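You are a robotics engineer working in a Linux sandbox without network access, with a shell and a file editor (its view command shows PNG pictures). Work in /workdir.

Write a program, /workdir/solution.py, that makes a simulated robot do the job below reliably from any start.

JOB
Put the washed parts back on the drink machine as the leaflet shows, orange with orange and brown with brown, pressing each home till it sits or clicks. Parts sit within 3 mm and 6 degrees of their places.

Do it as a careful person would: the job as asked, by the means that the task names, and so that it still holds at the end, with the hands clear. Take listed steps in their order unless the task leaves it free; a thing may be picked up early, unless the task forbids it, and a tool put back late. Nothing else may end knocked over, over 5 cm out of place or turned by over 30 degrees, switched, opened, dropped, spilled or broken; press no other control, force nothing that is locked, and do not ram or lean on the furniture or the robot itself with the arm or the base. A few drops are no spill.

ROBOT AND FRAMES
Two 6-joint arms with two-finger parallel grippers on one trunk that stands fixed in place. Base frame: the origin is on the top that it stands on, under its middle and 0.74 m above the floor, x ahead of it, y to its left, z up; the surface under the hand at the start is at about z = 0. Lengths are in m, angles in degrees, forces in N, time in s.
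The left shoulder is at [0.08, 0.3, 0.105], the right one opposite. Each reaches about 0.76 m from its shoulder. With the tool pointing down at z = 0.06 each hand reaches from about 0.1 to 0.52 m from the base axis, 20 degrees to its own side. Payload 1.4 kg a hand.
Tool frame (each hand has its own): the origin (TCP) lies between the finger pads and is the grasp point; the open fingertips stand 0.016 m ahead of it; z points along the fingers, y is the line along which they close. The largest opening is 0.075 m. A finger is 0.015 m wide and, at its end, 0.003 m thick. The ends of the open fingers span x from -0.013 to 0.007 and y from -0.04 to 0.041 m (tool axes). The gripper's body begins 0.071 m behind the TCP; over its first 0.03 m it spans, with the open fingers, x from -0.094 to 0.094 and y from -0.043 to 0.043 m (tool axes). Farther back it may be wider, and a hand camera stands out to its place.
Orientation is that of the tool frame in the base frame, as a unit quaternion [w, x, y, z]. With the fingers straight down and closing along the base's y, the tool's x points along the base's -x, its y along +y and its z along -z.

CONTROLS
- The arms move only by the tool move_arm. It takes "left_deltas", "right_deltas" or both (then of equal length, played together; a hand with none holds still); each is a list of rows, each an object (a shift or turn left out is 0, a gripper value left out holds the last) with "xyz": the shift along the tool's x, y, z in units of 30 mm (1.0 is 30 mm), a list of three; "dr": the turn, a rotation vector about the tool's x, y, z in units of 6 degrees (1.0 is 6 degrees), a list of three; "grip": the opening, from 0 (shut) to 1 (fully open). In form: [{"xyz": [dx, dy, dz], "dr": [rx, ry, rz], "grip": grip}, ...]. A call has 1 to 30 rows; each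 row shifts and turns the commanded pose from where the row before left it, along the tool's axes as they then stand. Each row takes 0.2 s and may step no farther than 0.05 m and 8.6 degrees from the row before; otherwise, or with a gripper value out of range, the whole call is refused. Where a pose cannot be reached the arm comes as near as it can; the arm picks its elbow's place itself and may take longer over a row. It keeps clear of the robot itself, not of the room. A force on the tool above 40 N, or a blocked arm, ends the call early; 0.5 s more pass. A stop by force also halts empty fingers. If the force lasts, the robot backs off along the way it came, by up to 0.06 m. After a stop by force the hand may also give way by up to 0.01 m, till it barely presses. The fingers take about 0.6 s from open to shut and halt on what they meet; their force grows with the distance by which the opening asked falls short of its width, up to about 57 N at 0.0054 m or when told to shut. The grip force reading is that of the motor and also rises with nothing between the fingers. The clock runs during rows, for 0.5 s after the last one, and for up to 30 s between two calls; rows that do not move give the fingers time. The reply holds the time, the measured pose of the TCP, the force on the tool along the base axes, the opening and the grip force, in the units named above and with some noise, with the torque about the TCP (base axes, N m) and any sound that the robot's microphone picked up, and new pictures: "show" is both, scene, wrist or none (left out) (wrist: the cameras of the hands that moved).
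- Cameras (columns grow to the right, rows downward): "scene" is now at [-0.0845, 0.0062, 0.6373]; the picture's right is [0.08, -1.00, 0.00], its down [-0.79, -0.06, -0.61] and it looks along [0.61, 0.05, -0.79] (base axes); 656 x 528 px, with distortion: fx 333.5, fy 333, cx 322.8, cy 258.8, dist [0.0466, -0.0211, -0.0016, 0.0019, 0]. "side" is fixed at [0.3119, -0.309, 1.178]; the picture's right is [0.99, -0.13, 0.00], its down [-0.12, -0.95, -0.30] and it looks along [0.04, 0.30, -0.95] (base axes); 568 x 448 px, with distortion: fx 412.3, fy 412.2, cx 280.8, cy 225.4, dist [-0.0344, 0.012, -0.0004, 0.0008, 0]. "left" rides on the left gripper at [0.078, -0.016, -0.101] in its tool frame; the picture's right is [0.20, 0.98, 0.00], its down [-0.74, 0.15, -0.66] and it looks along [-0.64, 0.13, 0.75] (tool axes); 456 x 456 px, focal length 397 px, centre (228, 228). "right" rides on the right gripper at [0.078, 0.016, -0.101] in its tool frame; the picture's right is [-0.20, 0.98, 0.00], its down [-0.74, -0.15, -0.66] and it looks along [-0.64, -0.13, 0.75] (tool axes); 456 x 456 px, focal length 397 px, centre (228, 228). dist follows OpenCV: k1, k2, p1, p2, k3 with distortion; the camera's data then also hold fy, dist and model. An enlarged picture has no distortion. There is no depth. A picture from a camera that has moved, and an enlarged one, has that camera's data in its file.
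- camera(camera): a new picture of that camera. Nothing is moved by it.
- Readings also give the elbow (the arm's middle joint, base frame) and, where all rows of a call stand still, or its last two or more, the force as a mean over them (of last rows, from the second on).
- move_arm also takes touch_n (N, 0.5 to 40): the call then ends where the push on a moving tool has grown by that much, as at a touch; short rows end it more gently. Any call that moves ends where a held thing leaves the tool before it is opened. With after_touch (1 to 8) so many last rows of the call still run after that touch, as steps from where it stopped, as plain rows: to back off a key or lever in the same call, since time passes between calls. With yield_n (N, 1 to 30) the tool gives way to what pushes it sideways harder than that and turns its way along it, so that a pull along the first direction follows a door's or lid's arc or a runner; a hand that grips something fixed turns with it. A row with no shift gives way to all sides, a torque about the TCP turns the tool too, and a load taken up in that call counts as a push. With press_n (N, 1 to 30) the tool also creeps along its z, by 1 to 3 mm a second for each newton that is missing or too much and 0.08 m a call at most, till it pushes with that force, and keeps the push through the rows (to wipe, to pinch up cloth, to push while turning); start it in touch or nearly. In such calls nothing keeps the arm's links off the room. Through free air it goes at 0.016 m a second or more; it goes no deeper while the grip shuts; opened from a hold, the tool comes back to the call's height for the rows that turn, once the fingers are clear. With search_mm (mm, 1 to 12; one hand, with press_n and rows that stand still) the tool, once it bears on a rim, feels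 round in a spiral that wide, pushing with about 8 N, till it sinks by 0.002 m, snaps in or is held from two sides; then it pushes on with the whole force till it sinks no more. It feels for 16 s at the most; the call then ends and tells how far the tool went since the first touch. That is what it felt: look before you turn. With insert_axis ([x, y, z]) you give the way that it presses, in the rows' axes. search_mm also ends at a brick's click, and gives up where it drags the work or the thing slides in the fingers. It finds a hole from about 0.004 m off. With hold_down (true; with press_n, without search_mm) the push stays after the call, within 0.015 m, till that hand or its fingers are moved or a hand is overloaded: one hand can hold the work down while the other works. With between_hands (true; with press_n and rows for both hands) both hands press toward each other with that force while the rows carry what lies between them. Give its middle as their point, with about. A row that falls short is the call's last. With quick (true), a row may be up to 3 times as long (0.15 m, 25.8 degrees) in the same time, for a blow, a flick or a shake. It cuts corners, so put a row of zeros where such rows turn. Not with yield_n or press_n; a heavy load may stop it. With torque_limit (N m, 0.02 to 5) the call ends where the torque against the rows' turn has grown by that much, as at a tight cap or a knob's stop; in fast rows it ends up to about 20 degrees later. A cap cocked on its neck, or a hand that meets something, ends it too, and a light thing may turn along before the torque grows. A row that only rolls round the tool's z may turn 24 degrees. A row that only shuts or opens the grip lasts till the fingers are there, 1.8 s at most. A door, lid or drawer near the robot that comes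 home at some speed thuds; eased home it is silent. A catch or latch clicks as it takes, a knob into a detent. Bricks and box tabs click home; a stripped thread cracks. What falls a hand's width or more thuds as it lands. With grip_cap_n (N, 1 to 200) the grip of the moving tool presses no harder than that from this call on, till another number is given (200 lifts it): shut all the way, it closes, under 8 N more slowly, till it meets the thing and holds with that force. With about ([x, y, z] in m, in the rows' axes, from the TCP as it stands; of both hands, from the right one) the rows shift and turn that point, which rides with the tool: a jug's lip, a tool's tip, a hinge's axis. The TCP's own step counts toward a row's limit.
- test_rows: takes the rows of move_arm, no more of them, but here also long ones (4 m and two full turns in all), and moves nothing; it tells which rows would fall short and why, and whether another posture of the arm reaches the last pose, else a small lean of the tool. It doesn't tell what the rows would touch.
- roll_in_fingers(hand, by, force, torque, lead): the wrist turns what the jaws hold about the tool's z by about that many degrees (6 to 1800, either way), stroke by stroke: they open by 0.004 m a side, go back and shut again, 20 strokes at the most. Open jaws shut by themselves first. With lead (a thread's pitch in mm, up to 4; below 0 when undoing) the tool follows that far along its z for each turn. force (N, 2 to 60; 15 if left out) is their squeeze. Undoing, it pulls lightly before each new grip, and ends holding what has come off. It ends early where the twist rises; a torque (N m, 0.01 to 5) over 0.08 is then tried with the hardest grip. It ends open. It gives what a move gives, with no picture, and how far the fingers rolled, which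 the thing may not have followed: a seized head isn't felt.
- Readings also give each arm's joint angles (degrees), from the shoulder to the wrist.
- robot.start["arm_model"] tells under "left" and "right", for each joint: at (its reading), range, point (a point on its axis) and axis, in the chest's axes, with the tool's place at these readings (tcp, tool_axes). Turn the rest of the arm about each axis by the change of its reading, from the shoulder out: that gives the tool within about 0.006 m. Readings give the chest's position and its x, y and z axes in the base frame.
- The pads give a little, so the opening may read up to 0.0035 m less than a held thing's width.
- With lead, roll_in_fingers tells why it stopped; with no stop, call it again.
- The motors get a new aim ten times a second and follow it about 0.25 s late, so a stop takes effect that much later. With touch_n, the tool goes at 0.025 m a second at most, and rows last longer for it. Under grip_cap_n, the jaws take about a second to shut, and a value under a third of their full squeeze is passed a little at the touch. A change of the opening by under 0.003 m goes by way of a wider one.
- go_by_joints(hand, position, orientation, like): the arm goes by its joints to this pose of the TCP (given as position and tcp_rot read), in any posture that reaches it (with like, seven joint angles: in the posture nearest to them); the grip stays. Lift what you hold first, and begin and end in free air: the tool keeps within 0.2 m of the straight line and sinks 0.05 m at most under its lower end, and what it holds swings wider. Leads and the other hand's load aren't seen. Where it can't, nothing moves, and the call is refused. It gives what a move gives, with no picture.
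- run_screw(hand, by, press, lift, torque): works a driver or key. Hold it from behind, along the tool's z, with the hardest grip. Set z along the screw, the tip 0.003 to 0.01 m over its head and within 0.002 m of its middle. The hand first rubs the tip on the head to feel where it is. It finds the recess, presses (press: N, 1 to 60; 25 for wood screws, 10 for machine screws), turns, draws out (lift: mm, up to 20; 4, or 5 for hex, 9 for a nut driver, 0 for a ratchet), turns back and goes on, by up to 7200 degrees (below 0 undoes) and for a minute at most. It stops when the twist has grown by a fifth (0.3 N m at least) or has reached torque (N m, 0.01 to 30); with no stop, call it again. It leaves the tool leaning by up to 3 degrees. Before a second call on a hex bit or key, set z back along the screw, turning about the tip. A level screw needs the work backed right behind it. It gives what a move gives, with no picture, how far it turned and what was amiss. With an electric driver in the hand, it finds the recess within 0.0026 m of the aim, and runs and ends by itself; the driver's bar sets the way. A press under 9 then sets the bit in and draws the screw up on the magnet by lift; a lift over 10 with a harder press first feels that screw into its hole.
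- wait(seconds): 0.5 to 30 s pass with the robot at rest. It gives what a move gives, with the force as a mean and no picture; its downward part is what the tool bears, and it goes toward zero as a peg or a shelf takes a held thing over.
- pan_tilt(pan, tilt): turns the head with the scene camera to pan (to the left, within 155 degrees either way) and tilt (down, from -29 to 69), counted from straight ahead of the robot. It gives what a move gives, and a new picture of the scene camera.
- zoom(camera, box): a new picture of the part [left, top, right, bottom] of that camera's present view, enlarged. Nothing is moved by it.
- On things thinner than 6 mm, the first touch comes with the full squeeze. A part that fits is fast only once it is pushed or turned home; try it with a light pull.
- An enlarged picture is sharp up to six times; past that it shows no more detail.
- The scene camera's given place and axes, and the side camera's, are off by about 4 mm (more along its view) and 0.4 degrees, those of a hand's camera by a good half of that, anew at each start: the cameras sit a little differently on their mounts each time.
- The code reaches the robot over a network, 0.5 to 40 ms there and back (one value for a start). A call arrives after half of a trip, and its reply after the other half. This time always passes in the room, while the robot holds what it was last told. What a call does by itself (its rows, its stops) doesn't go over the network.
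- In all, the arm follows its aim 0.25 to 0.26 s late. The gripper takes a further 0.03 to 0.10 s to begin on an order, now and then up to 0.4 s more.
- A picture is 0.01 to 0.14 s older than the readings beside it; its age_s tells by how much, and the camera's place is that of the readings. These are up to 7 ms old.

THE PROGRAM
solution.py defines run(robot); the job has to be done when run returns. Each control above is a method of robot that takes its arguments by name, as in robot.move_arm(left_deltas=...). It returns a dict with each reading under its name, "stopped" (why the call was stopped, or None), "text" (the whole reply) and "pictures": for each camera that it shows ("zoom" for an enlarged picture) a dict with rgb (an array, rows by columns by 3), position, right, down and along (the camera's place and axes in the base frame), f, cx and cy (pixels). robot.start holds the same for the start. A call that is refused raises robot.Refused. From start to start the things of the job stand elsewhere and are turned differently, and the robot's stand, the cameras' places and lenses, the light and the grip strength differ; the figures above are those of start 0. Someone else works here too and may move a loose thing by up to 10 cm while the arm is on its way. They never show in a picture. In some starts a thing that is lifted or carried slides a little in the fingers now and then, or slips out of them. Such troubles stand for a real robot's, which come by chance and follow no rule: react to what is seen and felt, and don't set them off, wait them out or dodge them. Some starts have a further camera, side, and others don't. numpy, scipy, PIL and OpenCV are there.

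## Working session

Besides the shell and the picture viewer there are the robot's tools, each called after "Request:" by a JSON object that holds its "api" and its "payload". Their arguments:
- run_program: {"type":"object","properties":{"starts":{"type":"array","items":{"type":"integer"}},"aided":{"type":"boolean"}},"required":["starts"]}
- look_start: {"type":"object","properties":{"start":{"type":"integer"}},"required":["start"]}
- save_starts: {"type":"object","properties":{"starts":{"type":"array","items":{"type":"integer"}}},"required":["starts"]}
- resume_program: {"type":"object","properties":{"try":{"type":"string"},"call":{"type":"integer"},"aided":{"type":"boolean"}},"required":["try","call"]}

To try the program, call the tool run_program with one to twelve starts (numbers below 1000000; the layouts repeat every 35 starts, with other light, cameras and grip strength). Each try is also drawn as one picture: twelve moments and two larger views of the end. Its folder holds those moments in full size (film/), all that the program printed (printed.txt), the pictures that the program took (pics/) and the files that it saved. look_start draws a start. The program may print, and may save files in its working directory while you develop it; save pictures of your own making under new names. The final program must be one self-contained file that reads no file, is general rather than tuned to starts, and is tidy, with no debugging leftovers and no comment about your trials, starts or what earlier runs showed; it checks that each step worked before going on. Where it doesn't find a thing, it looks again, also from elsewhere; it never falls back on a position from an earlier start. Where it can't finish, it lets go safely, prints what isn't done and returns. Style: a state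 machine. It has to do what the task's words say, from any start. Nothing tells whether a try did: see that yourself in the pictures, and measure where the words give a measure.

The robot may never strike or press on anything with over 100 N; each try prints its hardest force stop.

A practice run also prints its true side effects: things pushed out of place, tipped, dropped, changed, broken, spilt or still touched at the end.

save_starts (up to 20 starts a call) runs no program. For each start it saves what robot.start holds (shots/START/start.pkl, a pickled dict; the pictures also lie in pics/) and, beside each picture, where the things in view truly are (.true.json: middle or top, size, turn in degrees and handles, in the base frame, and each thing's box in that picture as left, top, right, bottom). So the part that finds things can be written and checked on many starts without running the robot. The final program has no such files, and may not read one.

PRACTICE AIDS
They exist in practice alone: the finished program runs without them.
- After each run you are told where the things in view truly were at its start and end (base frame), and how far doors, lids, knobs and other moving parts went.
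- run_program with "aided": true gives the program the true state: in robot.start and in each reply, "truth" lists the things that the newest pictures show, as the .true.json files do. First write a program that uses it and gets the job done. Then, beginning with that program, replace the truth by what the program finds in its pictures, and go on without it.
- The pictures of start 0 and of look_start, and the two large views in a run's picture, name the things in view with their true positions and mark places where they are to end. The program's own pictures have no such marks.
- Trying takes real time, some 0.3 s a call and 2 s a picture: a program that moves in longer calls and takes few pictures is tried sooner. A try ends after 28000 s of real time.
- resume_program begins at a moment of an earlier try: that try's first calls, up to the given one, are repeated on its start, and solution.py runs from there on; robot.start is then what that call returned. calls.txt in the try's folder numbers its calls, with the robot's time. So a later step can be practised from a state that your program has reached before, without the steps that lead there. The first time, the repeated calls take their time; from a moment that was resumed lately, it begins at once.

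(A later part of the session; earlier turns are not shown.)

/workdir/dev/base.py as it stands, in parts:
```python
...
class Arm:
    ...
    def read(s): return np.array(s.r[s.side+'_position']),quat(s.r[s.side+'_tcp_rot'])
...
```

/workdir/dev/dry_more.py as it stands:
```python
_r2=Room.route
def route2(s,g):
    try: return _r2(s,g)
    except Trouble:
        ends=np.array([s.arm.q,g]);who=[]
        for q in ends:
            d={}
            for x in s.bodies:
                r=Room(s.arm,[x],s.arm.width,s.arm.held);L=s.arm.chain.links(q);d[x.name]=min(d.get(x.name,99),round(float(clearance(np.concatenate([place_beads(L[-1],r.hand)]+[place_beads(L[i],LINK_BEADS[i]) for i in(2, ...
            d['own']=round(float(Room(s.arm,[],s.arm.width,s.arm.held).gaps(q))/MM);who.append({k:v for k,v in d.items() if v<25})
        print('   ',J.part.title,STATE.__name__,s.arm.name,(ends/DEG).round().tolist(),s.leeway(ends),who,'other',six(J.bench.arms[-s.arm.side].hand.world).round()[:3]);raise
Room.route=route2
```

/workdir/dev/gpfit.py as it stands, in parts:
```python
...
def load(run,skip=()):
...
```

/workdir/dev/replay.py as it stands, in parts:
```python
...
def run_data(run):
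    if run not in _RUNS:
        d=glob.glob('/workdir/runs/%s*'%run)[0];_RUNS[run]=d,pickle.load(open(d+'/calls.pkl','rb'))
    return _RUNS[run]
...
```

```bash
cd /workdir && cat src/90_job.py
```

```text
# --------------------------------------------------------------------------
# The job, as a state machine: each state does one step and names the next
# --------------------------------------------------------------------------

PATIENCE = 6


def aside(side):
    return hand_at(150, 470 * side, 190, 50 * side, 15)


def drawn_back(hand):
    return shift(z=15) @ hand @ shift(z=-20)


class Job:
    def __init__(self, robot):
        self.robot, self.bench = robot, Bench(robot)
        self.todo = list(self.bench.parts)
        self.failures = Counter()       # of each state, with the present part
        self.arm, self.grasp, self.origin = self.bench.arms[LEFT], None, None
        self.gate = self.misses = 0

    def run(self, state=None):
        state = state or self.survey
        while state:
            try:
                state = state()
            except (Trouble, self.robot.Refused) as trouble:
                state = self.after(state, trouble)

    def after(self, state, trouble):
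        """The state that follows on a step that did not work."""
        self.failures[state.__name__] += 1
        self.bench.pause()
        if self.failures[state.__name__] < PATIENCE:
            return state if state in (self.survey, self.put_back, self.finish) else self.recover
        if state == self.finish:
            print(f"Not done: drawing the hands clear ({trouble}).")
            return None
        if state == self.put_back:
            print(f"Not done: laying down what is held ({trouble}).")
            return self.finish
        print(f"Not done: {self.part.title} ({trouble})", *(part.title for part in self.todo[1:]), sep=", ")
        return self.put_back

    # Where the present part is, and where it has to go

    @property
    def part(self):
        return self.todo[0]

    @property
    def kind(self):
        return self.part.kind

    @property
    def other(self):
        return self.bench.arms[-self.arm.side]

    @property
    def home(self):
        return self.bench.machine.world @ self.part.home

    @property
    def way(self):
        return self.bench.machine.world[:3, :3] @ self.kind.way

    @property
    def leads(self):
        return np.array(self.kind.gates[self.gate].leads) * MM

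    @property
    def stations(self):
        """The part's poses through its gate; from the second miss on, each try aims a little elsewhere."""
        count = max(self.misses - 1, 0)
        across = min(0.6 * count, 2.5) * np.roll([np.cos(2.4 * count), np.sin(2.4 * count), 0], self.kind.level)
        return [shift(*across) @ station for station in self.kind.stations(self.arm.side, self.gate)]

    def before(self, distance):
        return shift(*-distance * self.kind.way) @ self.stations[0]

    def carrying(self, station):
        """The hand's pose that brings the part to a pose relative to its home."""
        return self.home @ station @ inverse(self.part.local)

    def off(self, station):
        """How far (mm) the part's leading points are from those of a pose: short of it, and beside the way."""
        miss = (carry(self.home @ station, self.leads) - carry(self.part.world, self.leads)) / MM
        return (miss @ self.way).max(), np.linalg.norm(np.cross(miss, self.way), axis=1).max()

    def past_gate(self):
        short, beside = self.off(self.kind.gates[self.gate].place)
        return beside < 7 and (short < -1.5 or self.arm.clicked)

    def near_gate(self):
        short, beside = self.off(self.kind.gates[self.gate].place)
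        return beside < 12 and short < 12

    def sits(self):
        """Whether the last look showed the part in its place; what has been put right before is judged more mildly."""
        distance, angle = np.array(self.part.astray()) / (1 + self.failures["check"] / 4)
        return self.part.pressed and self.bench.sight(self.part) > 0.25 and distance < 2.4 and angle < 4.5

    # Moves that several states share

    def go(self, arm, goal, opening=None):
        room = Room(arm, self.bench.obstacles(arm), arm.width if opening is None else opening, arm.held)
        arm.travel(room.route(arm.chain.joints(goal)), opening=opening)

    def clear_view(self):
        for side, arm in self.bench.arms.items():
            if arm.held is None:
                self.go(arm, aside(side))

    def vantages(self, side):
        return (self.bench.machine.world @ hand_at(-40, 190 * side, 190, -10 * side, 20),
                self.bench.mats[side].world @ hand_at(-110, 0, 150, 0, 10))

    def post(self, arm, station, bodies):
        """Bring a hand to where it sees the part at a station, clear of the other arm's bodies."""
        x, y, z = carry(self.part.home @ station, self.part.shape.middle) / MM
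        posts, costs = [], []
        for back, out, high, yaw, pitch in product(range(-130, 0, 30), range(110, 240, 30), range(160, 330, 25),
                                                   (-14, 0, 14), (-7, 0, 7)):
            ahead, across = x - back, y - out * arm.side
            aim = np.arctan2([across, z - high], [ahead, np.hypot(ahead, across) + 128]) / DEG
            posts.append(hand_at(back, out * arm.side, high, aim[0] + yaw, aim[1] + 60 + pitch))
            costs.append(abs(high - z - 75) / 40 + abs(abs(aim[0]) - 65) / 12 + abs(out - 150) / 60
                         + abs(yaw) / 14 + abs(pitch) / 7)
        posts, costs = self.bench.machine.world @ np.array(posts), np.array(costs)
        room = Room(arm, self.bench.standing() + bodies, 0)
        q = arm.chain.joints(posts)
        good = np.argsort(costs + np.maximum(12 - room.leeway(q), 0))[:250]
        costs = costs[good] + np.maximum(12 - room.leeway(q[good]), 0) + np.maximum(28 - room.gaps(q[good]) / MM, 0) / 2
        self.go(arm, posts[good[np.nanargmin(costs)]], 0)
        self.bench.look(arm)

    def post_watcher(self, *workings):
        """Let the other hand watch the part go in, clear of the working arm at some poses."""
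        ghosts = [body for working in workings for body in self.arm.ghost(self.arm.chain.joints(working))]
        self.post(self.other, self.before(0), ghosts)

    def look(self):
        self.bench.look(self.arm, self.part, self.other)

    def let_go(self, arm):
        if arm.held is not None:
            arm.held.attach(self.bench.machine)
            arm.held = None
        if arm.width > 0.6:
            arm.grip(max(self.kind.opening, arm.width + 8))
        arm.travel(way_out(arm, arm.hand.world, arm.width, self.bench.obstacles(arm)), 14)

    # The states

    def survey(self):
        bench = self.bench
        for side, arm in bench.arms.items():
            up = shift(-40, 0, 60) @ arm.hand.world @ spin(y=-12)
            arm.travel(np.vstack([arm.line(up), arm.chain.joints(aside(side))]), 40)
        bench.survey()
        for part in bench.missing(self.todo):
            bench.search(part)
        for side, arm in bench.arms.items():
            bench.find_fingers(arm)
            for place in self.vantages(side):
                self.go(arm, place)
                bench.look(arm)
        return self.plan

    def plan(self):
        self.origin, self.gate = self.part.world, 0
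        self.grasp = Planner(self.bench, self.part).grasp()
        self.arm = self.grasp.arm
        return self.pick

    def pick(self):
        bench, arm, other, part, opening = self.bench, self.arm, self.other, self.part, self.kind.opening
        grip = self.grasp.lean @ self.grasp.grip
        reach = arm.line(shift(z=50) @ part.world @ grip, part.world @ grip)
        if other.held is None and not Room(arm, other.bodies, opening).gaps(reach).min() > 25 * MM:
            self.go(other, aside(other.side))
        above = inverse(part.world) @ arm.chain.tool(way_out(arm, part.world @ grip, opening, bench.obstacles(arm))[-1])
        self.go(arm, part.world @ above, opening)
        bench.look(arm, part)
        if bench.sight(part) < 0.3 or (not self.failures and bench.missing(self.todo)):
            raise Trouble("it is not where it was")
        arm.travel(np.vstack([arm.line(part.world @ above), arm.line(part.world @ grip, part.world @ above)]), 12)
        arm.span = self.kind.width
        arm.grip(0)
        if not arm.holding():
            raise Trouble("the fingers did not close on it")
        if other.held is part:
            self.let_go(other)
        self.origin, part.placed, part.pressed = part.world, False, False
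        part.put(part.world @ self.grasp.lean)
        part.doubt = part.doubt + seen_from(inverse(grip), spread(0.1, 1.5, 0.1, 0.01, 0.01, 2))
        bench.look(arm, part)
        part.attach(arm.hand)
        arm.held, arm.clicked, part.taken, part.clear = part, False, part.local, 1.0
        if self.past_gate():
            self.post_watcher(arm.hand.world)
            self.look()
            return self.advance
        return self.lift

    def lift(self):
        arm = self.arm
        room = Room(arm, self.bench.obstacles(arm), arm.width)
        tops = [shift(z=height) @ arm.hand.world for height in (35, 25, 15)]
        arm.glide(next((top for top in tops if np.isfinite(room.strain(top[None]))[0]), tops[-1]))
        self.bench.look(arm, self.part)
        return self.carry if self.grasp.spot is None else self.set_down

    def set_down(self):
        arm, part, spot = self.arm, self.part, self.grasp.spot
        self.go(self.other, aside(self.other.side))
        self.go(arm, shift(z=15) @ spot @ inverse(part.local))
        self.bench.look(arm, part)
        arm.push(spot @ inverse(part.local), DOWN, carry(part.local, part.shape.middle), 3)
        self.bench.look(arm, part)
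        part.doubt = spread(2, 2, 1, 0.5, 0.5, 2)
        if self.kind.stands:
            self.let_go(arm)
            part.put(shift(*part.world[:2, 3] / MM, spot[2, 3] / MM) @ spin(z=heading(part.world)))
            part.doubt = lying(2, 2)
        else:
            part.attach(self.bench.machine)
        return self.plan

    def carry(self):
        arm, part, kind = self.arm, self.part, self.kind
        strains = Planner(self.bench, part).placing(arm.side, kind.alike @ inverse(part.local))
        turned = inverse(kind.alike[strains.argmin()])
        part.local, part.taken, self.gate = part.local @ turned, part.taken @ turned, 0
        if arm.side != part.side:
            self.go(self.other, aside(self.other.side))
            self.go(arm, self.carrying(self.before(15)))
        self.post_watcher(self.carrying(self.before(10)), self.carrying(kind.rest))
        self.go(arm, self.carrying(self.before(15)))
        self.look()
        return self.align

    def align(self):
        within = 2.2 if self.kind.gates[self.gate].cant else 1.3
        for _ in range(3):
            self.arm.approach(self.carrying(self.before(3)), self.way, carry(self.part.local, self.leads), 0.6 * within)
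            self.look()
            if self.off(self.before(3))[1] < within:
                break
        return self.enter

    def enter(self):
        self.arm.clicked = False
        self.arm.feel([self.carrying(station) for station in self.stations[1:]])
        self.look()
        if self.past_gate():
            return self.advance
        self.misses += 1
        if self.misses % 4 == 0:
            raise Trouble("it does not go in")
        return self.align

    def advance(self):
        if self.gate + 1 == len(self.kind.gates):
            return self.press
        self.gate, self.misses = self.gate + 1, 0
        if self.past_gate():
            return self.advance
        self.arm.glide(self.carrying(self.before(6)), 4)
        return self.align

    def press(self):
        arm, kind, failed = self.arm, self.kind, self.failures["press"]
        for force in kind.forces:
            arm.push(self.carrying(kind.rest), self.way, carry(self.part.local, self.leads).mean(0), force)
            if not arm.clicked or self.off(kind.rest)[0] > 2.5:
                self.look()
            short, beside = self.off(kind.rest)
            within = 8 if kind.shoves is not None else 1.5 + arm.clicked + failed / 2
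            caught = arm.clicked or not kind.clicks or (failed and force == kind.forces[-1])
            if caught and short < within and beside < 5 + failed:
                self.part.pressed = True
                return self.release
        raise Trouble("it does not go all the way in")

    def release(self):
        part = self.part
        part.placed, part.doubt = True, spread(2, 2, 2, 2, 2, 2)
        self.let_go(self.arm)
        if self.kind.shoves is not None:
            return self.shove
        part.local = part.home
        for seat in self.bench.parts:
            if part.goes_on(seat) and seat.kind.shoves is not None:
                self.todo.insert(0, seat)
                return self.shove
        return self.check

    def shove(self):
        arm, part, kind = self.arm, self.part, self.kind
        room = Room(arm, self.bench.obstacles(arm, part), 0)
        back = shift(*-10 * kind.way)
        strains = room.strain(part.world @ back @ kind.shoves) + room.strain(self.home @ kind.shoves)
        if not np.isfinite(strains.min()):
            raise Trouble("no finger reaches it")
        hand = kind.shoves[strains.argmin()]
        ends = np.array([part.world @ back @ hand, self.home @ hand])
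        if Room(arm, self.other.bodies, 0).gaps(arm.chain.joints(ends)).min() < 12 * MM:
            self.post_watcher(*ends)
        self.go(arm, drawn_back(ends[0]), 0)
        self.look()
        arm.approach(part.world @ back @ hand, self.way, TIPS[:1], 1.5)
        arm.push(self.home @ shift(*3 * kind.way) @ hand, self.way, TIPS[1], kind.forces[-1], pace=6)
        arm.glide(self.home @ shift(*-20 * kind.way) @ hand)
        part.local, part.doubt, part.pressed = part.home, spread(4, 2, 2, 2, 2, 2), True
        self.let_go(arm)
        return self.check

    def check(self):
        part = self.part
        self.look()
        if not self.sits():
            for arm in (self.arm, self.other):
                self.post(arm, np.eye(4), self.bench.arms[-arm.side].bodies)
            self.look()
        if not self.sits():
            raise Trouble("it does not sit in its place")
        self.todo.pop(0)
        astray = motion(difference(part.home, part.local) * [1, 1, 0, 0, 0, part.kind.turns != ROUND])
        for other in self.todo:
            if other.goes_on(part) and not other.placed:
                other.home = part.home @ astray @ inverse(part.home) @ other.home
        if self.todo and self.part.placed:
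            return self.check
        self.failures, self.gate, self.misses = Counter(), 0, 0
        return self.plan if self.todo else self.finish

    def recover(self):
        arm, part = self.arm, self.part
        if arm.held is not None and arm.holding():
            if self.near_gate():
                self.look()
                return self.advance if self.past_gate() else self.align
            self.bench.look(arm, part)
            return self.carry if self.grasp.spot is None else self.set_down
        if arm.held is not None and self.near_gate():
            return self.release
        self.let_go(arm)
        if self.other.held is part:
            return self.plan
        if part.placed and self.bench.sight(part) > 0.25:
            return self.shove if self.kind.shoves is not None and self.off(np.eye(4))[1] < 8 else self.plan
        return self.search

    def search(self):
        bench, part = self.bench, self.part
        last, moved = part.world, [other for other in bench.missing(self.todo) if other is not part]
        self.clear_view()
        for other in moved:
            bench.search(other)
        part.put(self.origin)
        if not bench.search(part):
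            part.put(last)
            if not any(bench.search_all(part, camera, whole) for camera, whole in self.outlooks()):
                raise Trouble("it was not found")
        part.face_home()
        part.placed = part.astray()[0] < 15
        return self.plan

    def outlooks(self):
        """The head's view, and then views from the hands, for as long as they are asked for."""
        yield "scene", self.bench.overview
        for side, arm in self.bench.arms.items():
            for place in self.vantages(side):
                self.go(arm, place)
                self.bench.look(arm)
                yield arm.name, arm.view
            self.go(arm, aside(side))

    def put_back(self):
        """Lay what is still held where it came from."""
        for arm in self.bench.arms.values():
            if arm.held is not None:
                if arm.holding() and arm.held.parent is arm.hand and not self.past_gate():
                    self.go(arm, shift(z=25) @ self.origin @ inverse(arm.held.local))
                    self.bench.look(arm, arm.held)
                    arm.glide(self.origin @ inverse(arm.held.local), 4)
                self.let_go(arm)
        return self.finish

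    def finish(self):
        self.clear_view()


def run(robot):
    Job(robot).run()
```

```bash
cd /workdir; cat build.py; cat dev/hook.py; cat dev/t.sh; ls dev; ls
```

```text
"""build.py [final] [test.py] [RUN_DIR:CALL]  -> solution.py"""
import sys, glob, pickle, base64, zlib
args = sys.argv[1:]
text = ''.join(open(f).read() for f in sorted(glob.glob('/workdir/src/*.py')))
if 'final' not in args:
    text += open('/workdir/dev/hook.py').read()
    for a in args:
        if ':' in a:
            d, n = a.split(':'); snaps = pickle.load(open(glob.glob('/workdir/runs/%s*/calls.pkl' % d)[0], 'rb'))['snaps']
            text += '\nSNAP = zlib.decompress(base64.b64decode(%r)); _N[0] = %d\n' % (base64.b64encode(zlib.compress(snaps[int(n)])), int(n))
        elif '=' in a: text += '\n' + a + '\n'
        else: text += '\n' + open(a).read()
open('/workdir/solution.py', 'w').write(text)
compile(text, 'solution.py', 'exec'); print(text.count('\n'), 'lines')


# ===================== development harness (not part of the final file) =====================
import pickle, time as _time, traceback, base64, zlib, os
np.set_printoptions(precision=2, suppress=True, linewidth=200)
U6 = np.array([1e3] * 3 + [1 / DEG] * 3)
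_LOG = open('log.txt', 'w'); _CALLS = []; _TRUTH = []; _N = [0]; _SNAPS = {}; _T0 = _time.time(); _PICS = [True]; TAG = ['']
def say(*a):
    print('[%d %.0fs]' % (_N[0], _time.time() - _T0), *a, file=_LOG, flush=True)
def six(T): return difference(np.eye(4), T) * U6
class Proxy:
    def __init__(s, robot): s._r = robot; s.start = robot.start; s.Refused = robot.Refused; _CALLS.append(('start', {}, s._strip(robot.start))); s._truth(robot.start); 'SNAP' in globals() and s._fake()
    def _fake(s): s.start = {**s.start, 'pictures': {h: dict(right=[1, 0, 0], down=[0, 1, 0], along=[0, 0, 1], position=[0, 0, 0]) for h in ('left', 'right')}}
    def _strip(s, r): return {**r, 'pictures': {c: {k: v for k, v in p.items() if k != 'rgb'} for c, p in r.get('pictures', {}).items()}}
    def _truth(s, r):
        t = r.get('truth')
        if t: _TRUTH.append((_N[0], t['things'] if isinstance(t, dict) else t))
    def __getattr__(s, name):
        def f(**kw):
            r = getattr(s._r, name)(**kw); _N[0] += 1; _CALLS.append((name, kw, s._strip(r))); s._truth(r); _CALLS[-1][2]['n'] = _N[0]
            for c, pic in r.get('pictures', {}).items(): cv2.imwrite('p%03d%s.png' % (_N[0], c), np.asarray(pic['rgb'])[..., ::-1])
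            h = 'left' if 'left_deltas' in kw else 'right' if 'right_deltas' in kw else kw.get('hand')
            if h:
                known = ('time', 'left_', 'right_', 'chest', 'head', 'left joints', 'right joints')
                extra = [l for l in r['text'].split('\n') if l and not l.startswith(known)]
                say('   .', h[0], len(kw.get(h + '_deltas', [])), {k: v for k, v in kw.items() if 'deltas' not in k} or '', 't', r['time'], 'F', r[h + '_force'], 'w %.1f/%.0f' % (r[h + '_width'] * 1e3, r[h + '_finger_force']), *extra)
            return r
        return f
def overlay(view, sets, k=1):
    im = np.clip(255 * (view.rgb / 255) ** 0.75, 0, 255).astype(np.uint8)
    if k != 1: im = cv2.resize(im, None, fx=k, fy=k, interpolation=cv2.INTER_CUBIC)
    im = np.ascontiguousarray(im)
    for e in sets:
        if e.view is view:
            for (u, v), s in zip((view.pixels(e.local()) + .5) * k - .5, e.agreement()):
                cv2.circle(im, (int(u * 8), int(v * 8)), 7, (0, 255, 0) if s > .4 else (255, 0, 255), -1, cv2.LINE_AA, 3)
    return im
def draw(sets, tag=''):
    views = list({id(e.view): e.view for e in sets}.values())
    ims = []
    for v in views:
        im = overlay(v, sets, 640 / v.size[1]); ims.append(im[::-1, ::-1] if v.size[0] == v.size[1] else im)
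    if ims: cv2.imwrite('v%03d%s.jpg' % (_N[0], tag), np.hstack(ims)[..., ::-1], [cv2.IMWRITE_JPEG_QUALITY, 88])
def per_body(sets):
    d = {}
    for e in sets: d.setdefault(getattr(e.body, 'title', e.body.name).replace('left ', 'L').replace('right ', 'R'), []).append(e.agreement())
    return ' '.join('%s:%.2f/%d' % (k, np.concatenate(v).mean(), sum(map(len, v))) for k, v in d.items())
def frames_of(b): return [b.machine, b.head, *b.mats.values(), *b.parts, *(f for a in b.arms.values() for f in (a.hand, a.eye))]
def plain(o): return {k: v for k, v in vars(o).items() if isinstance(v, (np.ndarray, int, float, str, bool, type(None))) and k not in ('parent', 'held')}
def vplain(v): return None if v is None else plain(v) | {'rgb': None}
def vmake(d, parent):
    if d is None: return None
    v = View.__new__(View); vars(v).update(d); v.parent = parent; return v
JOB = [None]
def snapshot(b, key=None, **more):
    F = frames_of(b); j = JOB[0]
    job = j and dict(v=plain(j), todo=[b.parts.index(p) for p in j.todo], arm=j.arm and j.arm.side, grasp=j.grasp and replace(j.grasp, arm=j.grasp.arm.side).__dict__)
    _SNAPS[key or _N[0]] = pickle.dumps(dict(frames=[(plain(f), F.index(f.parent) if f.parent in F else None) for f in F], bench=plain(b), ov=vplain(b.overview), job=job,
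        arms={s: (plain(a), plain(a.offsets) | {'inverse': None, 'known': None}, F.index(a.held) if a.held else None, vplain(a.view)) for s, a in b.arms.items()}, more=more))
def restore(b, blob, note=True, j=None):
    d = pickle.loads(blob); F = frames_of(b)
    for f, (v, p) in zip(F, d['frames']): vars(f).update({k: x for k, x in v.items() if k != 'home' or 'NEWHOME' not in globals()}); f.parent = None if p is None else F[p]
    vars(b).update(d['bench']); b.overview = vmake(d['ov'], b.head)
    for s, (v, o, h, w) in d['arms'].items(): a = b.arms[s]; vars(a).update(v); vars(a.offsets).update(o); a.view = vmake(w, a.eye); a.hand.shape = hand_shape(a.eye.local); a.offsets.solve(); a.held = None if h is None else F[h]; a.span = a.held.kind.width if a.held and not a.span else a.span; a.note(b.robot.start) if note else (a.reckon(), [setattr(f, 'local', shift(y=k * a.width / 2)) for k, f in zip(SIDES, a.fingers)])
    if j:
        s = d['job']; vars(j).update(s['v']); j.todo = [b.parts[i] for i in s['todo']]; j.arm = s['arm'] and b.arms[s['arm']]; j.grasp = s['grasp'] and Grasp(**{**s['grasp'], 'arm': b.arms[s['grasp']['arm']]})
    return d['more']
def true_error(b, p, since=0):
    ts = [t for n, ts in _TRUTH[-4:] if n >= since for t in ts if t['name'].endswith(p.name) and 'centre' in t and (p.name != 'canister' or 'lid' not in t['name'])]
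    if not ts: return ''
    o = np.array([.289, .040 if b.machine.world[1, 3] > -.01 else -.06, 0]); e = carry(inverse(b.machine.world), p.middle)
    t = min(ts[::-1], key=lambda t: round(np.linalg.norm(t['centre'] - o - e), 2)); c = (t['centre'] - o) / MM
    return 'TRUE off %s yaw %s tilt %s ERR %s' % ((c - carry(p.home, p.shape.middle) / MM).round(), t.get('yaw'), t.get('tilt'), (e / MM - c).round(1))
def where(b, p): return (difference(b.machine.world @ p.home, p.world) * U6).round(1)
_look = Bench.look
def look(b, arm, subject=None, watcher=None, *a, **k):
    h0 = arm.hand.world; s0 = None if subject is None else subject.local; t = _time.time(); n0 = _N[0] + 1; snapshot(b, ('pre', n0), side=arm.side, subject=subject and b.parts.index(subject), helped=bool(watcher)); r = _look(b, arm, subject, watcher, *a, **k)
    snapshot(b, ('look', n0), side=arm.side, subject=subject and b.parts.index(subject), eyes=[v.world for v in {id(e.view): e.view for e in b.seen}.values()], tag=TAG[0])
    w = where(b, subject) if subject else None
    say('  look', arm.name[0] + ('+' if watcher else ''), r if not isinstance(r, float) else round(r, 2), 'hand', (difference(h0, arm.hand.world) * U6).round(1),
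        *(('subj %.2f' % b.sight(subject), (difference(s0, subject.local) * U6).round(1)) if subject else ()), *(('AT', w) if subject and abs(w[:3]).max() < 160 else ()), '%.1fs' % (_time.time() - t), subject and true_error(b, subject, n0) or '', *(['GONE', g] if (g := [p.title for p in b.missing(b.parts) if p is not subject]) else []), '\n        ', 'delta', ((arm.q - arm.read) / DEG).round(2), per_body(b.seen))
    if _PICS[0]: draw(b.seen)
    return r
Bench.look = look
def logged(name):
    f = getattr(Bench, name)
    def g(b, part, *a, **k):
        t = _time.time(); s0 = part.local; w0 = part.world; k0 = b.sight(part); n0 = _N[0] + 1
        name != 'shifted' and snapshot(b, (name, n0), subject=b.parts.index(part))
        r = f(b, part, *a, **k)
        if r or name != 'shifted': say('  ' + name, part.title, r, '%.2f' % k0, (difference(w0, part.world) * U6).round(1), 'NOW', six(part.world).round(), '%.1fs' % (_time.time() - t), true_error(b, part))
        name == 'search' and _PICS[0] and draw(b.seen); return r
    setattr(Bench, name, g)
for _name in ('search', 'search_all', 'shifted'): logged(_name)
_found = Bench.found
def found(b, view, part, *a):
    r = _found(b, view, part, *a)
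    if r > .25: say('    found %.2f like %.2f' % (r, likeness(view, part, b.scene)), six(part.world).round())
    return r
Bench.found = found
_route = Room.route
def route(s, *a, **k):
    t = _time.time(); r = _route(s, *a, **k)
    if _time.time() - t > 1.5: say('  route', len(r), '%.1fs' % (_time.time() - t))
    return r
Room.route = route
_after = Job.after
def after(j, s, t): say('TROUBLE', repr(t), [f.name for f in traceback.extract_tb(t.__traceback__) if f.name != 'g'][1:]); dump(); return None if globals().get('STRICT') else _after(j, s, t)
Job.after = after
_pb = Job.put_back
def put_back(j):
    r = _pb(j)
    if 'SKIP' not in globals() or not j.todo: return r
    gone = [j.todo.pop(0)]
    for p in list(j.todo):
        if any(p.goes_on(g) for g in gone): gone.append(p); j.todo.remove(p)
    say('SKIPPED', [p.title for p in gone]); j.failures = Counter(); j.gate = j.misses = 0; return j.plan if j.todo else j.finish
Job.put_back = put_back
def wrap_states():
    import functools
    def wrap(name, f):
        @functools.wraps(f)
        def g(j, *a):
            JOB[0] = j; TAG[0] = name; snapshot(j.bench, _N[0] or 'zero', state=name) if _N[0] not in _SNAPS else 0
            say('==', name, j.part.title if j.todo else '', *a, *(('grasp', j.grasp.arm.name, '%.1f' % j.grasp.strain, six(j.grasp.grip).round(), j.grasp.spot is not None and six(j.grasp.spot).round()) if name == 'pick' else ()))
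            if name == 'plan': dump()
            return f(j, *a)
        return g
    for name in STATES:
        if hasattr(Job, name): setattr(Job, name, wrap(name, getattr(Job, name)))
STATES = 'survey plan pick lift set_down carry align enter press release shove check finish search recover put_back regrip review'.split()
def dump(): pickle.dump(dict(calls=_CALLS, snaps=_SNAPS), open('calls.pkl', 'wb'))
def run(robot):
    try:
        wrap_states(); j = JOB[0] = Job(Proxy(robot)); state = None
        if 'SNAP' in globals(): more = restore(j.bench, SNAP, j=j); state = getattr(j, globals().get('STATE') or more['state'])
        if 'ONLY' in globals(): j.todo = [p for p in j.todo if p.name in ONLY or p.title in ONLY]
        if 'test' in globals(): test(j)
        else: j.run(state)
    except Exception: say(traceback.format_exc()); print(traceback.format_exc()[-300:])
    finally: dump(); say('END')
t() { ./lg $1 | awk -F'[][ ]' -v a=$2 -v b=$3 '$2>=a && $2<=b' | grep -vE "route|'orientation'" | sed -e 's/^\[\([0-9]*\) [0-9]*s\]/\1/' -e 's/ hand \[[^]]*\]//' -e 's/subj \([0-9.]*\) \[[^]]*\] AT/s\1/' -e 's/ [0-9.]*s TRUE off/ T/' -e 's/ look//' -e 's/ yaw \([-0-9]*\)\.0 tilt / \1,/' -e "s/Trouble//" -e "s/'//g" | cut -c1-${4:-150}; }
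base.py
bundle.pkl
cmdchk.py
dry.py
dry_more.py
errs.py
feas.py
feas2.py
feas3.py
feas4.py
feas5.py
fit0.py
fit1.py
fit2.out
fit2.py
fix.py
gpfit.py
hand_fit.py
hook.py
kin.py
layouts.py
models0.py
moves.py
par.pkl
par_zoom.pkl
plan1.py
plans.py
replay.py
sfit.py
show2.py
show3.py
sim.py
stat.py
stiff.py
sub.py
t.sh
t1.py
t2.py
t3.py
t4.py
t5.py
t6.py
t7.py
t_common.py
t_dyn.py
tri.py
util.py
watch.py
watch2.py
build.py
dev
lg
lq
lr
mont.py
old
pics
runs
shots
solution.py
src
start0
```

```bash
cd /workdir
ls runs | tr '\n' ' '; echo; for d in runs/02[2-4]*; do echo -n "$d lifts $(grep -c '== lift' $d/log.txt) : "; grep -nE "left the tool|slipped" $d/log.txt | grep TROUBLE | cut -c1-130 | tr '\n' '|'; echo; done; grep -h "out of reach" runs/024_start6/log.txt runs/024_start10/log.txt runs/024_start11/log.txt | grep -v TROUBLE | cut -c1-330 | awk 'NR%3==1' | head -20
```

```text
001_start0 003_start0 004_start0 005_start0 006_start12 006_start14 006_start16 007_start0 008_start0 009_start3 010_start3 011_start3 012_start3 013_start3 014_start3 015_start3 016_start5 017_start5 018_start5 019_start5 020_start5 021_start5 022_start0 022_start5 023_start1 023_start2 023_start3 023_start4 024_start10 024_start11 024_start12 024_start5 024_start6 024_start7 024_start8 024_start9 
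runs/022_start0 lifts 0 : 
runs/022_start5 lifts 0 : 
runs/023_start1 lifts 0 : 
runs/023_start2 lifts 0 : 
runs/023_start3 lifts 0 : 
runs/023_start4 lifts 0 : 37:[29 85s] TROUBLE Trouble('stopped in row 3 (left hand): the held thing left the tool; the commanded pose is now the measured on|479:[355 844s] TROUBLE Trouble('stopped in row 1 (left hand): the held thing left the tool; the commanded pose is now the measured|
runs/024_start10 lifts 18 : 71:[49 179s] TROUBLE Trouble('stopped in row 5 (left hand): the held thing left the tool; the commanded pose is now the measured o|
runs/024_start11 lifts 18 : 720:[568 2110s] TROUBLE Trouble('stopped in row 11 (right hand): the held thing left the tool; the commanded pose is now the measu|
runs/024_start12 lifts 18 : 
runs/024_start5 lifts 18 : 
runs/024_start6 lifts 14 : 
runs/024_start7 lifts 16 : 
runs/024_start8 lifts 19 : 
runs/024_start9 lifts 17 : 105:[87 345s] TROUBLE Trouble('it slipped out of the fingers') ['set_down', 'go', 'travel', 'send', 'call']|
[175 698s]    . l 19  t 350.2 F [-4.8, 4.0, -3.4] w 24.5/52 left hand out of reach, approached as far as the arm can: row 3 (row 3: joint 4 at its end (1 is at the shoulder); short by 0.008 m and 0.0 degrees)
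[196 730s]    . l 14  t 368.5 F [-0.3, 1.8, -2.2] w 24.5/52 left hand out of reach, approached as far as the arm can: row 1 (row 1: joint 4 at its end (1 is at the shoulder); short by 0.026 m and 1.0 degrees)
[730 2404s]    . r 20  t 1150.3 F [2.5, 1.8, 4.6] w 56.4/0 right hand out of reach, approached as far as the arm can: row 17 (row 17: the arm would meet the robot's body; short by 0.007 m and 3.0 degrees)
[742 2415s]    . r 8  t 1161.9 F [-0.3, 0.5, -3.9] w 72.6/0 right hand out of reach, approached as far as the arm can: row 1 (row 1: the arm would meet the robot's body; short by 0.009 m and 1.0 degrees)
[754 2426s]    . r 8  t 1173.0 F [-0.3, -2.0, 0.1] w 72.6/0 right hand out of reach, approached as far as the arm can: row 1 (row 1: the arm would meet the robot's body; short by 0.013 m and 1.0 degrees)
[253 861s]    . r 16  t 453.9 F [-2.4, -4.7, -3.6] w 25.9/57 right hand out of reach, approached as far as the arm can: row 1 (row 1: joint 4 at its end (1 is at the shoulder); short by 0.025 m and 1.0 degrees)
[274 918s]    . r 15  t 475.2 F [-1.1, -4.1, -2.7] w 25.9/57 right hand out of reach, approached as far as the arm can: row 1 (row 1: joint 4 at its end (1 is at the shoulder); short by 0.03 m and 1.0 degrees)
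[734 2667s]    . r 9  t 1238.0 F [-0.2, -1.9, 4.3] w 57.4/0 right hand out of reach, approached as far as the arm can: row 2 (row 2: the arm would meet the robot's body; short by 0.009 m and 0.0 degrees)
[773 2736s]    . r 9  t 1293.8 F [-1.7, -2.6, 2.8] w 57.1/0 right hand out of reach, approached as far as the arm can: row 2 (row 2: the arm would meet the robot's body; short by 0.01 m and 0.0 degrees)
```

```bash
cd /workdir && cat dev/sim.py dev/replay.py dev/dry.py dev/sub.py; python3 - <<'E'
import pickle
d=pickle.load(open('runs/024_start6/calls.pkl','rb'))
m=d['calls'][0][2]['arm_model']['right']
print(m['range'], m['at'])
E
```

```text
"""offline bench from saved starts: exec(open('dev/sim.py').read())"""
import sys,glob,pickle,time,json
exec(''.join(open(f).read() for f in sorted(glob.glob('/workdir/src/*.py'))))
exec(open('/workdir/dev/layouts.py').read())
np.set_printoptions(precision=2,suppress=True,linewidth=200)
U6=np.array([1e3]*3+[1/DEG]*3)
def six(T): return difference(np.eye(4),T)*U6
class Fake:
    def __init__(s,start): s.start=start
def bench(n):
    st,T=layout(n);b=Bench(Fake(st));b.machine.local=shift(289,40 if n!=13 else -60)
    for s,k in((1,'orange canister'),(-1,'cocoa canister')): b.mats[s].local=pose(None,[*T[k]['centre'][:2],0])@spin(z=T[k]['yaw']+90)
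    b.head.local=camera_pose(st['pictures']['scene']);b.overview=View(st['pictures']['scene'],b.head)
    return b
def put_arm(a,T,width=75):
    a.read=a.chain.joints(T);a.width=width
    for s,f in zip(SIDES,a.fingers): f.local=shift(y=s*width/2)
    a.reckon()
def render(b,frame,f=397,size=(456,456),centre=None,k=1,flip=False):
    v=View(dict(f=f/k,cx=(centre or size)[0]/(1 if centre else 2)/k,cy=(centre or size)[1]/(1 if centre else 2)/k,rgb=np.zeros((size[1]//k,size[0]//k,3))),frame)
    px=np.stack(np.meshgrid(np.arange(v.size[0]),np.arange(v.size[1])),-1).reshape(-1,2).astype(float)
    d,n,c=trace(b.scene,v.world[:3,3],v.rays(px));c[c[:,0]<0]=(150,120,170)
    im=(c*(0.6+0.3*n[:,2:]+0.15*n[:,1:2])*1.3).clip(0,255).reshape(v.size[1],v.size[0],3).astype(np.uint8)
    return im[::-1,::-1] if flip else im
"""offline access to a run's snapshots: j=job_at('016',60)"""
import os
exec(open('/workdir/dev/sim.py').read())
_cwd=os.getcwd();os.makedirs('/tmp/w',exist_ok=True);os.chdir('/tmp/w');exec(open('/workdir/dev/hook.py').read());os.chdir(_cwd)
_LOG=sys.stdout;_PICS[0]=False
_RUNS={}
def run_data(run):
    if run not in _RUNS:
        d=glob.glob('/workdir/runs/%s*'%run)[0];_RUNS[run]=d,pickle.load(open(d+'/calls.pkl','rb'))
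    return _RUNS[run]
def pic_at(run,n):
    d,D=run_data(run);r=next(c[2] for c in D['calls'] if c[2].get('n')==n);(cam,p),=r['pictures'].items()
    return {**r,'pictures':{cam:{**p,'rgb':cv2.imread('%s/p%03d%s.png'%(d,n,cam))[...,::-1]}}}
class Tape:
    def __init__(s,run,n): s.run,s.n=run,n;s.start={**pickle.load(open('/workdir/shots/0/start.pkl','rb'))}
    def camera(s,**k): s.n+=1;return pic_at(s.run,s.n-1)
    zoom=pan_tilt=camera
def job_at(run,key):
    d,D=run_data(run);n=key if isinstance(key,int) else key[1];j=Job(Tape(run,n));JOB[0]=j;j.more=restore(j.bench,D['snaps'][key],False,j);_N[0]=n;return j
"""dry run of the whole job with a perfect robot: planning only"""
import os;os.environ['OMP_NUM_THREADS']=os.environ['OPENBLAS_NUM_THREADS']='1'
exec(open('/workdir/dev/sim.py').read())
NOTE=[];ROWS=[0]
def moved(a,q,opening=None):
    if np.isnan(q).any(): raise Trouble('nan')
    if a.chain.leeway(q)<1: NOTE.append('LEE%d'%a.chain.leeway(q))
    put_arm(a,a.chain.tool(q),a.width if opening is None else opening);return True
def travel(a,path,pace=30,opening=None,**k): ROWS[0]+=len(a.paced(path,pace))+6;return moved(a,path[-1],opening)
Arm.travel=travel
Arm.feel=lambda a,goals: moved(a,a.chain.joints(goals[-1]))
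Arm.approach=Arm.push=lambda a,goal,*x,**k: moved(a,a.chain.joints(goal))
Arm.ease=lambda a: True
Arm.grip=lambda a,o,*x: moved(a,a.q,o or (J.kind.width if J.todo else 0))
Bench.look=Bench.sight=Bench.find_fingers=lambda *a,**k: 1.0
Bench.survey=lambda b: None
Bench.missing=lambda b,p: []
Arm.clicked=property(lambda a:True,lambda a,v:None)
_route=Room.route
def route(s,g):
    t=time.time();r=_route(s,g);t=time.time()-t
    if t>2: NOTE.append('%s:%s:%.0fs'%(J.todo and J.part.title,STATE.__name__,t))
    return r
Room.route=route
if os.path.exists('/workdir/dev/dry_more.py'): exec(open('/workdir/dev/dry_more.py').read())
for n in map(int,sys.argv[1:]):
    b=bench(n);J=Job(b.robot);J.bench=b;J.todo=list(b.parts);STATE=J.survey;NOTE.clear();t0=time.time();ROWS[0]=0
    while STATE:
        try:
            if STATE.__name__=='set_down': NOTE.append('stage:'+J.part.title)
            STATE=STATE()
        except Trouble as e:
            NOTE.append('FAIL %s %s: %s'%(J.todo and J.part.title,STATE.__name__,e))
            if not J.todo: break
            p=J.todo.pop(0);p.parent=b.machine;p.local=p.home;STATE=J.plan if J.todo else None
            for s,a in b.arms.items(): a.held=None;put_arm(a,aside(s))
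    print(n,'%.0fs'%(time.time()-t0),'travel %.0fs'%(ROWS[0]*.2),NOTE,flush=True)
def sub(p, *pairs):
    p='/workdir/'+p;s=open(p).read()
    for a,b in pairs:
        assert s.count(a)==1,(p,a,s.count(a))
        s=s.replace(a,b)
    open(p,'w').write(s)
def between(p,a,b,new):
    p='/workdir/'+p;s=open(p).read();i=s.index(a);j=s.index(b,i) if b else len(s);open(p,'w').write(s[:i]+new+s[j:])
[[-148.0, 173.0], [-88.0, 118.0], [0.0, 0.0], [2.0, 175.0], [-88.0, 88.0], [2.0, 178.0], [-118.0, 118.0]] [0.64, 25.98, 0.0, 73.79, 81.46, 89.11, 1.13]
```

```bash
cd /workdir && cat > /tmp/a.py <<'E'
exec(open('/workdir/dev/replay.py').read())
for run,ns in (('024_start6',[172,173,174,175,176,177,178,194,195,196,728,729,730,741,742]),('024_start10',[249,250,251,252,253]),('024_start11',[732,733,734,773])):
    d,D=run_data(run)
    for name,kw,r in D['calls']:
        if r.get('n') in ns:
            h='left' if 'left_deltas' in kw or kw.get('hand')=='left' else 'right'
            if name in('camera','zoom'): print(run,r['n'],name);continue
            print(run,r['n'],name,h,len(kw.get(h+'_deltas',[])),r[h+'_joint angles'],r[h+'_position'],[l[-110:] for l in r['text'].split('\n') if 'reach' in l])
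E
python3 /tmp/a.py; . dev/t.sh; t 024_start6 168 200
```

```text
024_start6 172 camera
024_start6 173 move_arm right 16 [45.0, -45.7, 0.0, 122.5, 52.1, 74.8, -11.1] [0.1859, -0.1243, 0.2217] []
024_start6 174 camera
024_start6 175 move_arm left 19 [8.0, -11.3, 0.0, 110.9, 85.8, 127.6, 102.4] [0.2746, 0.3379, 0.1499] ['far as the arm can: row 3 (row 3: joint 4 at its end (1 is at the shoulder); short by 0.008 m and 0.0 degrees)']
024_start6 176 wait right 0 [45.0, -45.7, 0.0, 122.5, 52.1, 74.8, -11.1] [0.1859, -0.1243, 0.2217] []
024_start6 177 camera
024_start6 178 go_by_joints right 0 [45.0, -45.8, 0.0, 122.5, 52.1, 74.8, -11.1] [0.1857, -0.1245, 0.2221] []
024_start6 194 camera
024_start6 195 go_by_joints left 0 [8.0, -11.2, 0.0, 110.7, 87.0, 127.5, 103.0] [0.2712, 0.338, 0.1508] []
024_start6 196 move_arm left 14 [8.1, -11.2, 0.0, 110.7, 87.1, 127.5, 103.0] [0.2707, 0.3377, 0.1509] ['far as the arm can: row 1 (row 1: joint 4 at its end (1 is at the shoulder); short by 0.026 m and 1.0 degrees)']
024_start6 728 zoom
024_start6 729 move_arm left 18 [-60.7, -19.4, 0.0, 104.4, 80.0, 87.9, -10.5] [0.152, 0.4681, 0.1916] []
024_start6 730 move_arm right 20 [-31.7, -50.2, 0.0, 153.6, 29.9, 69.3, -22.1] [0.2639, -0.3751, 0.0848] [" as far as the arm can: row 17 (row 17: the arm would meet the robot's body; short by 0.007 m and 3.0 degrees)"]
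024_start6 741 go_by_joints right 0 [-31.4, -50.3, 0.0, 153.5, 29.6, 69.2, -21.6] [0.2654, -0.374, 0.0859] []
024_start6 742 move_arm right 8 [-31.4, -50.2, 0.0, 153.5, 29.5, 69.2, -21.5] [0.2656, -0.3739, 0.086] ["ed as far as the arm can: row 1 (row 1: the arm would meet the robot's body; short by 0.009 m and 1.0 degrees)"]
024_start10 249 go_by_joints left 0 [44.3, -49.2, 0.0, 112.8, 70.9, 81.4, -9.3] [0.157, 0.1802, 0.2411] []
024_start10 250 move_arm left 4 [44.7, -49.3, 0.0, 112.8, 70.9, 81.6, -9.0] [0.1566, 0.18, 0.2412] []
024_start10 251 camera
024_start10 252 go_by_joints right 0 [25.9, -19.2, 0.0, 119.0, 86.9, 118.1, 97.7] [0.2236, -0.2647, 0.1314] []
024_start10 253 move_arm right 16 [26.6, -18.3, 0.0, 118.1, 87.1, 118.0, 97.8] [0.2257, -0.2613, 0.1332] ['far as the arm can: row 1 (row 1: joint 4 at its end (1 is at the shoulder); short by 0.025 m and 1.0 degrees)']
024_start11 732 move_arm right 13 [-29.1, -39.5, 0.0, 141.6, 41.1, 76.5, -19.7] [0.2595, -0.3828, 0.1] []
024_start11 733 camera
024_start11 734 move_arm right 9 [-28.8, -38.8, 0.0, 143.7, 38.9, 77.1, -19.2] [0.2589, -0.3831, 0.0878] ["ed as far as the arm can: row 2 (row 2: the arm would meet the robot's body; short by 0.009 m and 0.0 degrees)"]
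024_start11 773 move_arm right 9 [-28.9, -39.3, 0.0, 143.9, 38.8, 76.9, -19.3] [0.2588, -0.3828, 0.0887] ["hed as far as the arm can: row 2 (row 2: the arm would meet the robot's body; short by 0.01 m and 0.0 degrees)"]
170 l 0.73 subj 0.74 [-1 0.1 0 0 -0.2 0.3] T [-26 277 -95] -91,0 ERR [-0.6 1.9 0 ] 
170 == lift left nozzle
172 l 0.63 subj 0.63 [0.5 -0.8 -0.1 -1.2 -0.3 0 ] T [-27 277 -62] -91,0 ERR [0 1.6 -0.4] 
172 == carry left nozzle
174 r 0.7
175  l 19 t 350.2 F [-4.8, 4.0, -3.4] w 24.5/52 left hand out of reach, approached as far as the arm can: row 3 (row 3: joint 4 at its end (1 is at th
175 TROUBLE (the pose is out of reach) [carry, go, travel, send, call]
176 == recover left nozzle
177 l 0.73 subj 0.66 [-0.1 -0.1 0 -0.1 0 0 ] T [-17 251 9] -88,3 ERR [-0.3 -0.3 0.4] 
177 == carry left nozzle
180 r 0.7
182  l 14 t 356.3 F [0.0, 1.8, -2.8] w 24.5/52 left hand out of reach, approached as far as the arm can: row 1 (row 1: joint 4 at its end (1 is at the
182 TROUBLE (the pose is out of reach) [carry, go, travel, send, call]
183 == recover left nozzle
184 l 0.73 subj 0.66 [0 0 0 0 0 0] T [-17 251 9] -88,3 ERR [-0.3 -0.7 0.9] 
184 == carry left nozzle
187 r 0.7
189  l 14 t 362.4 F [0.0, 0.5, -2.0] w 24.5/52 left hand out of reach, approached as far as the arm can: row 1 (row 1: joint 4 at its end (1 is at the
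189 TROUBLE (the pose is out of reach) [carry, go, travel, send, call]
190 == recover left nozzle
191 l 0.72 subj 0.66 [0 0 0 0 0 0] T [-17 251 9] -88,3 ERR [-0.3 -1 1.3] 
191 == carry left nozzle
194 r 0.7
196  l 14 t 368.5 F [-0.3, 1.8, -2.2] w 24.5/52 left hand out of reach, approached as far as the arm can: row 1 (row 1: joint 4 at its end (1 is at th
196 TROUBLE (the pose is out of reach) [carry, go, travel, send, call]
197 == recover left nozzle
198 l 0.73 subj 0.66 [0 0 0 0 0 0] T [-17 251 10] -88,3 ERR [-0.2 -1.2 0.5] 
198 == carry left nozzle
```

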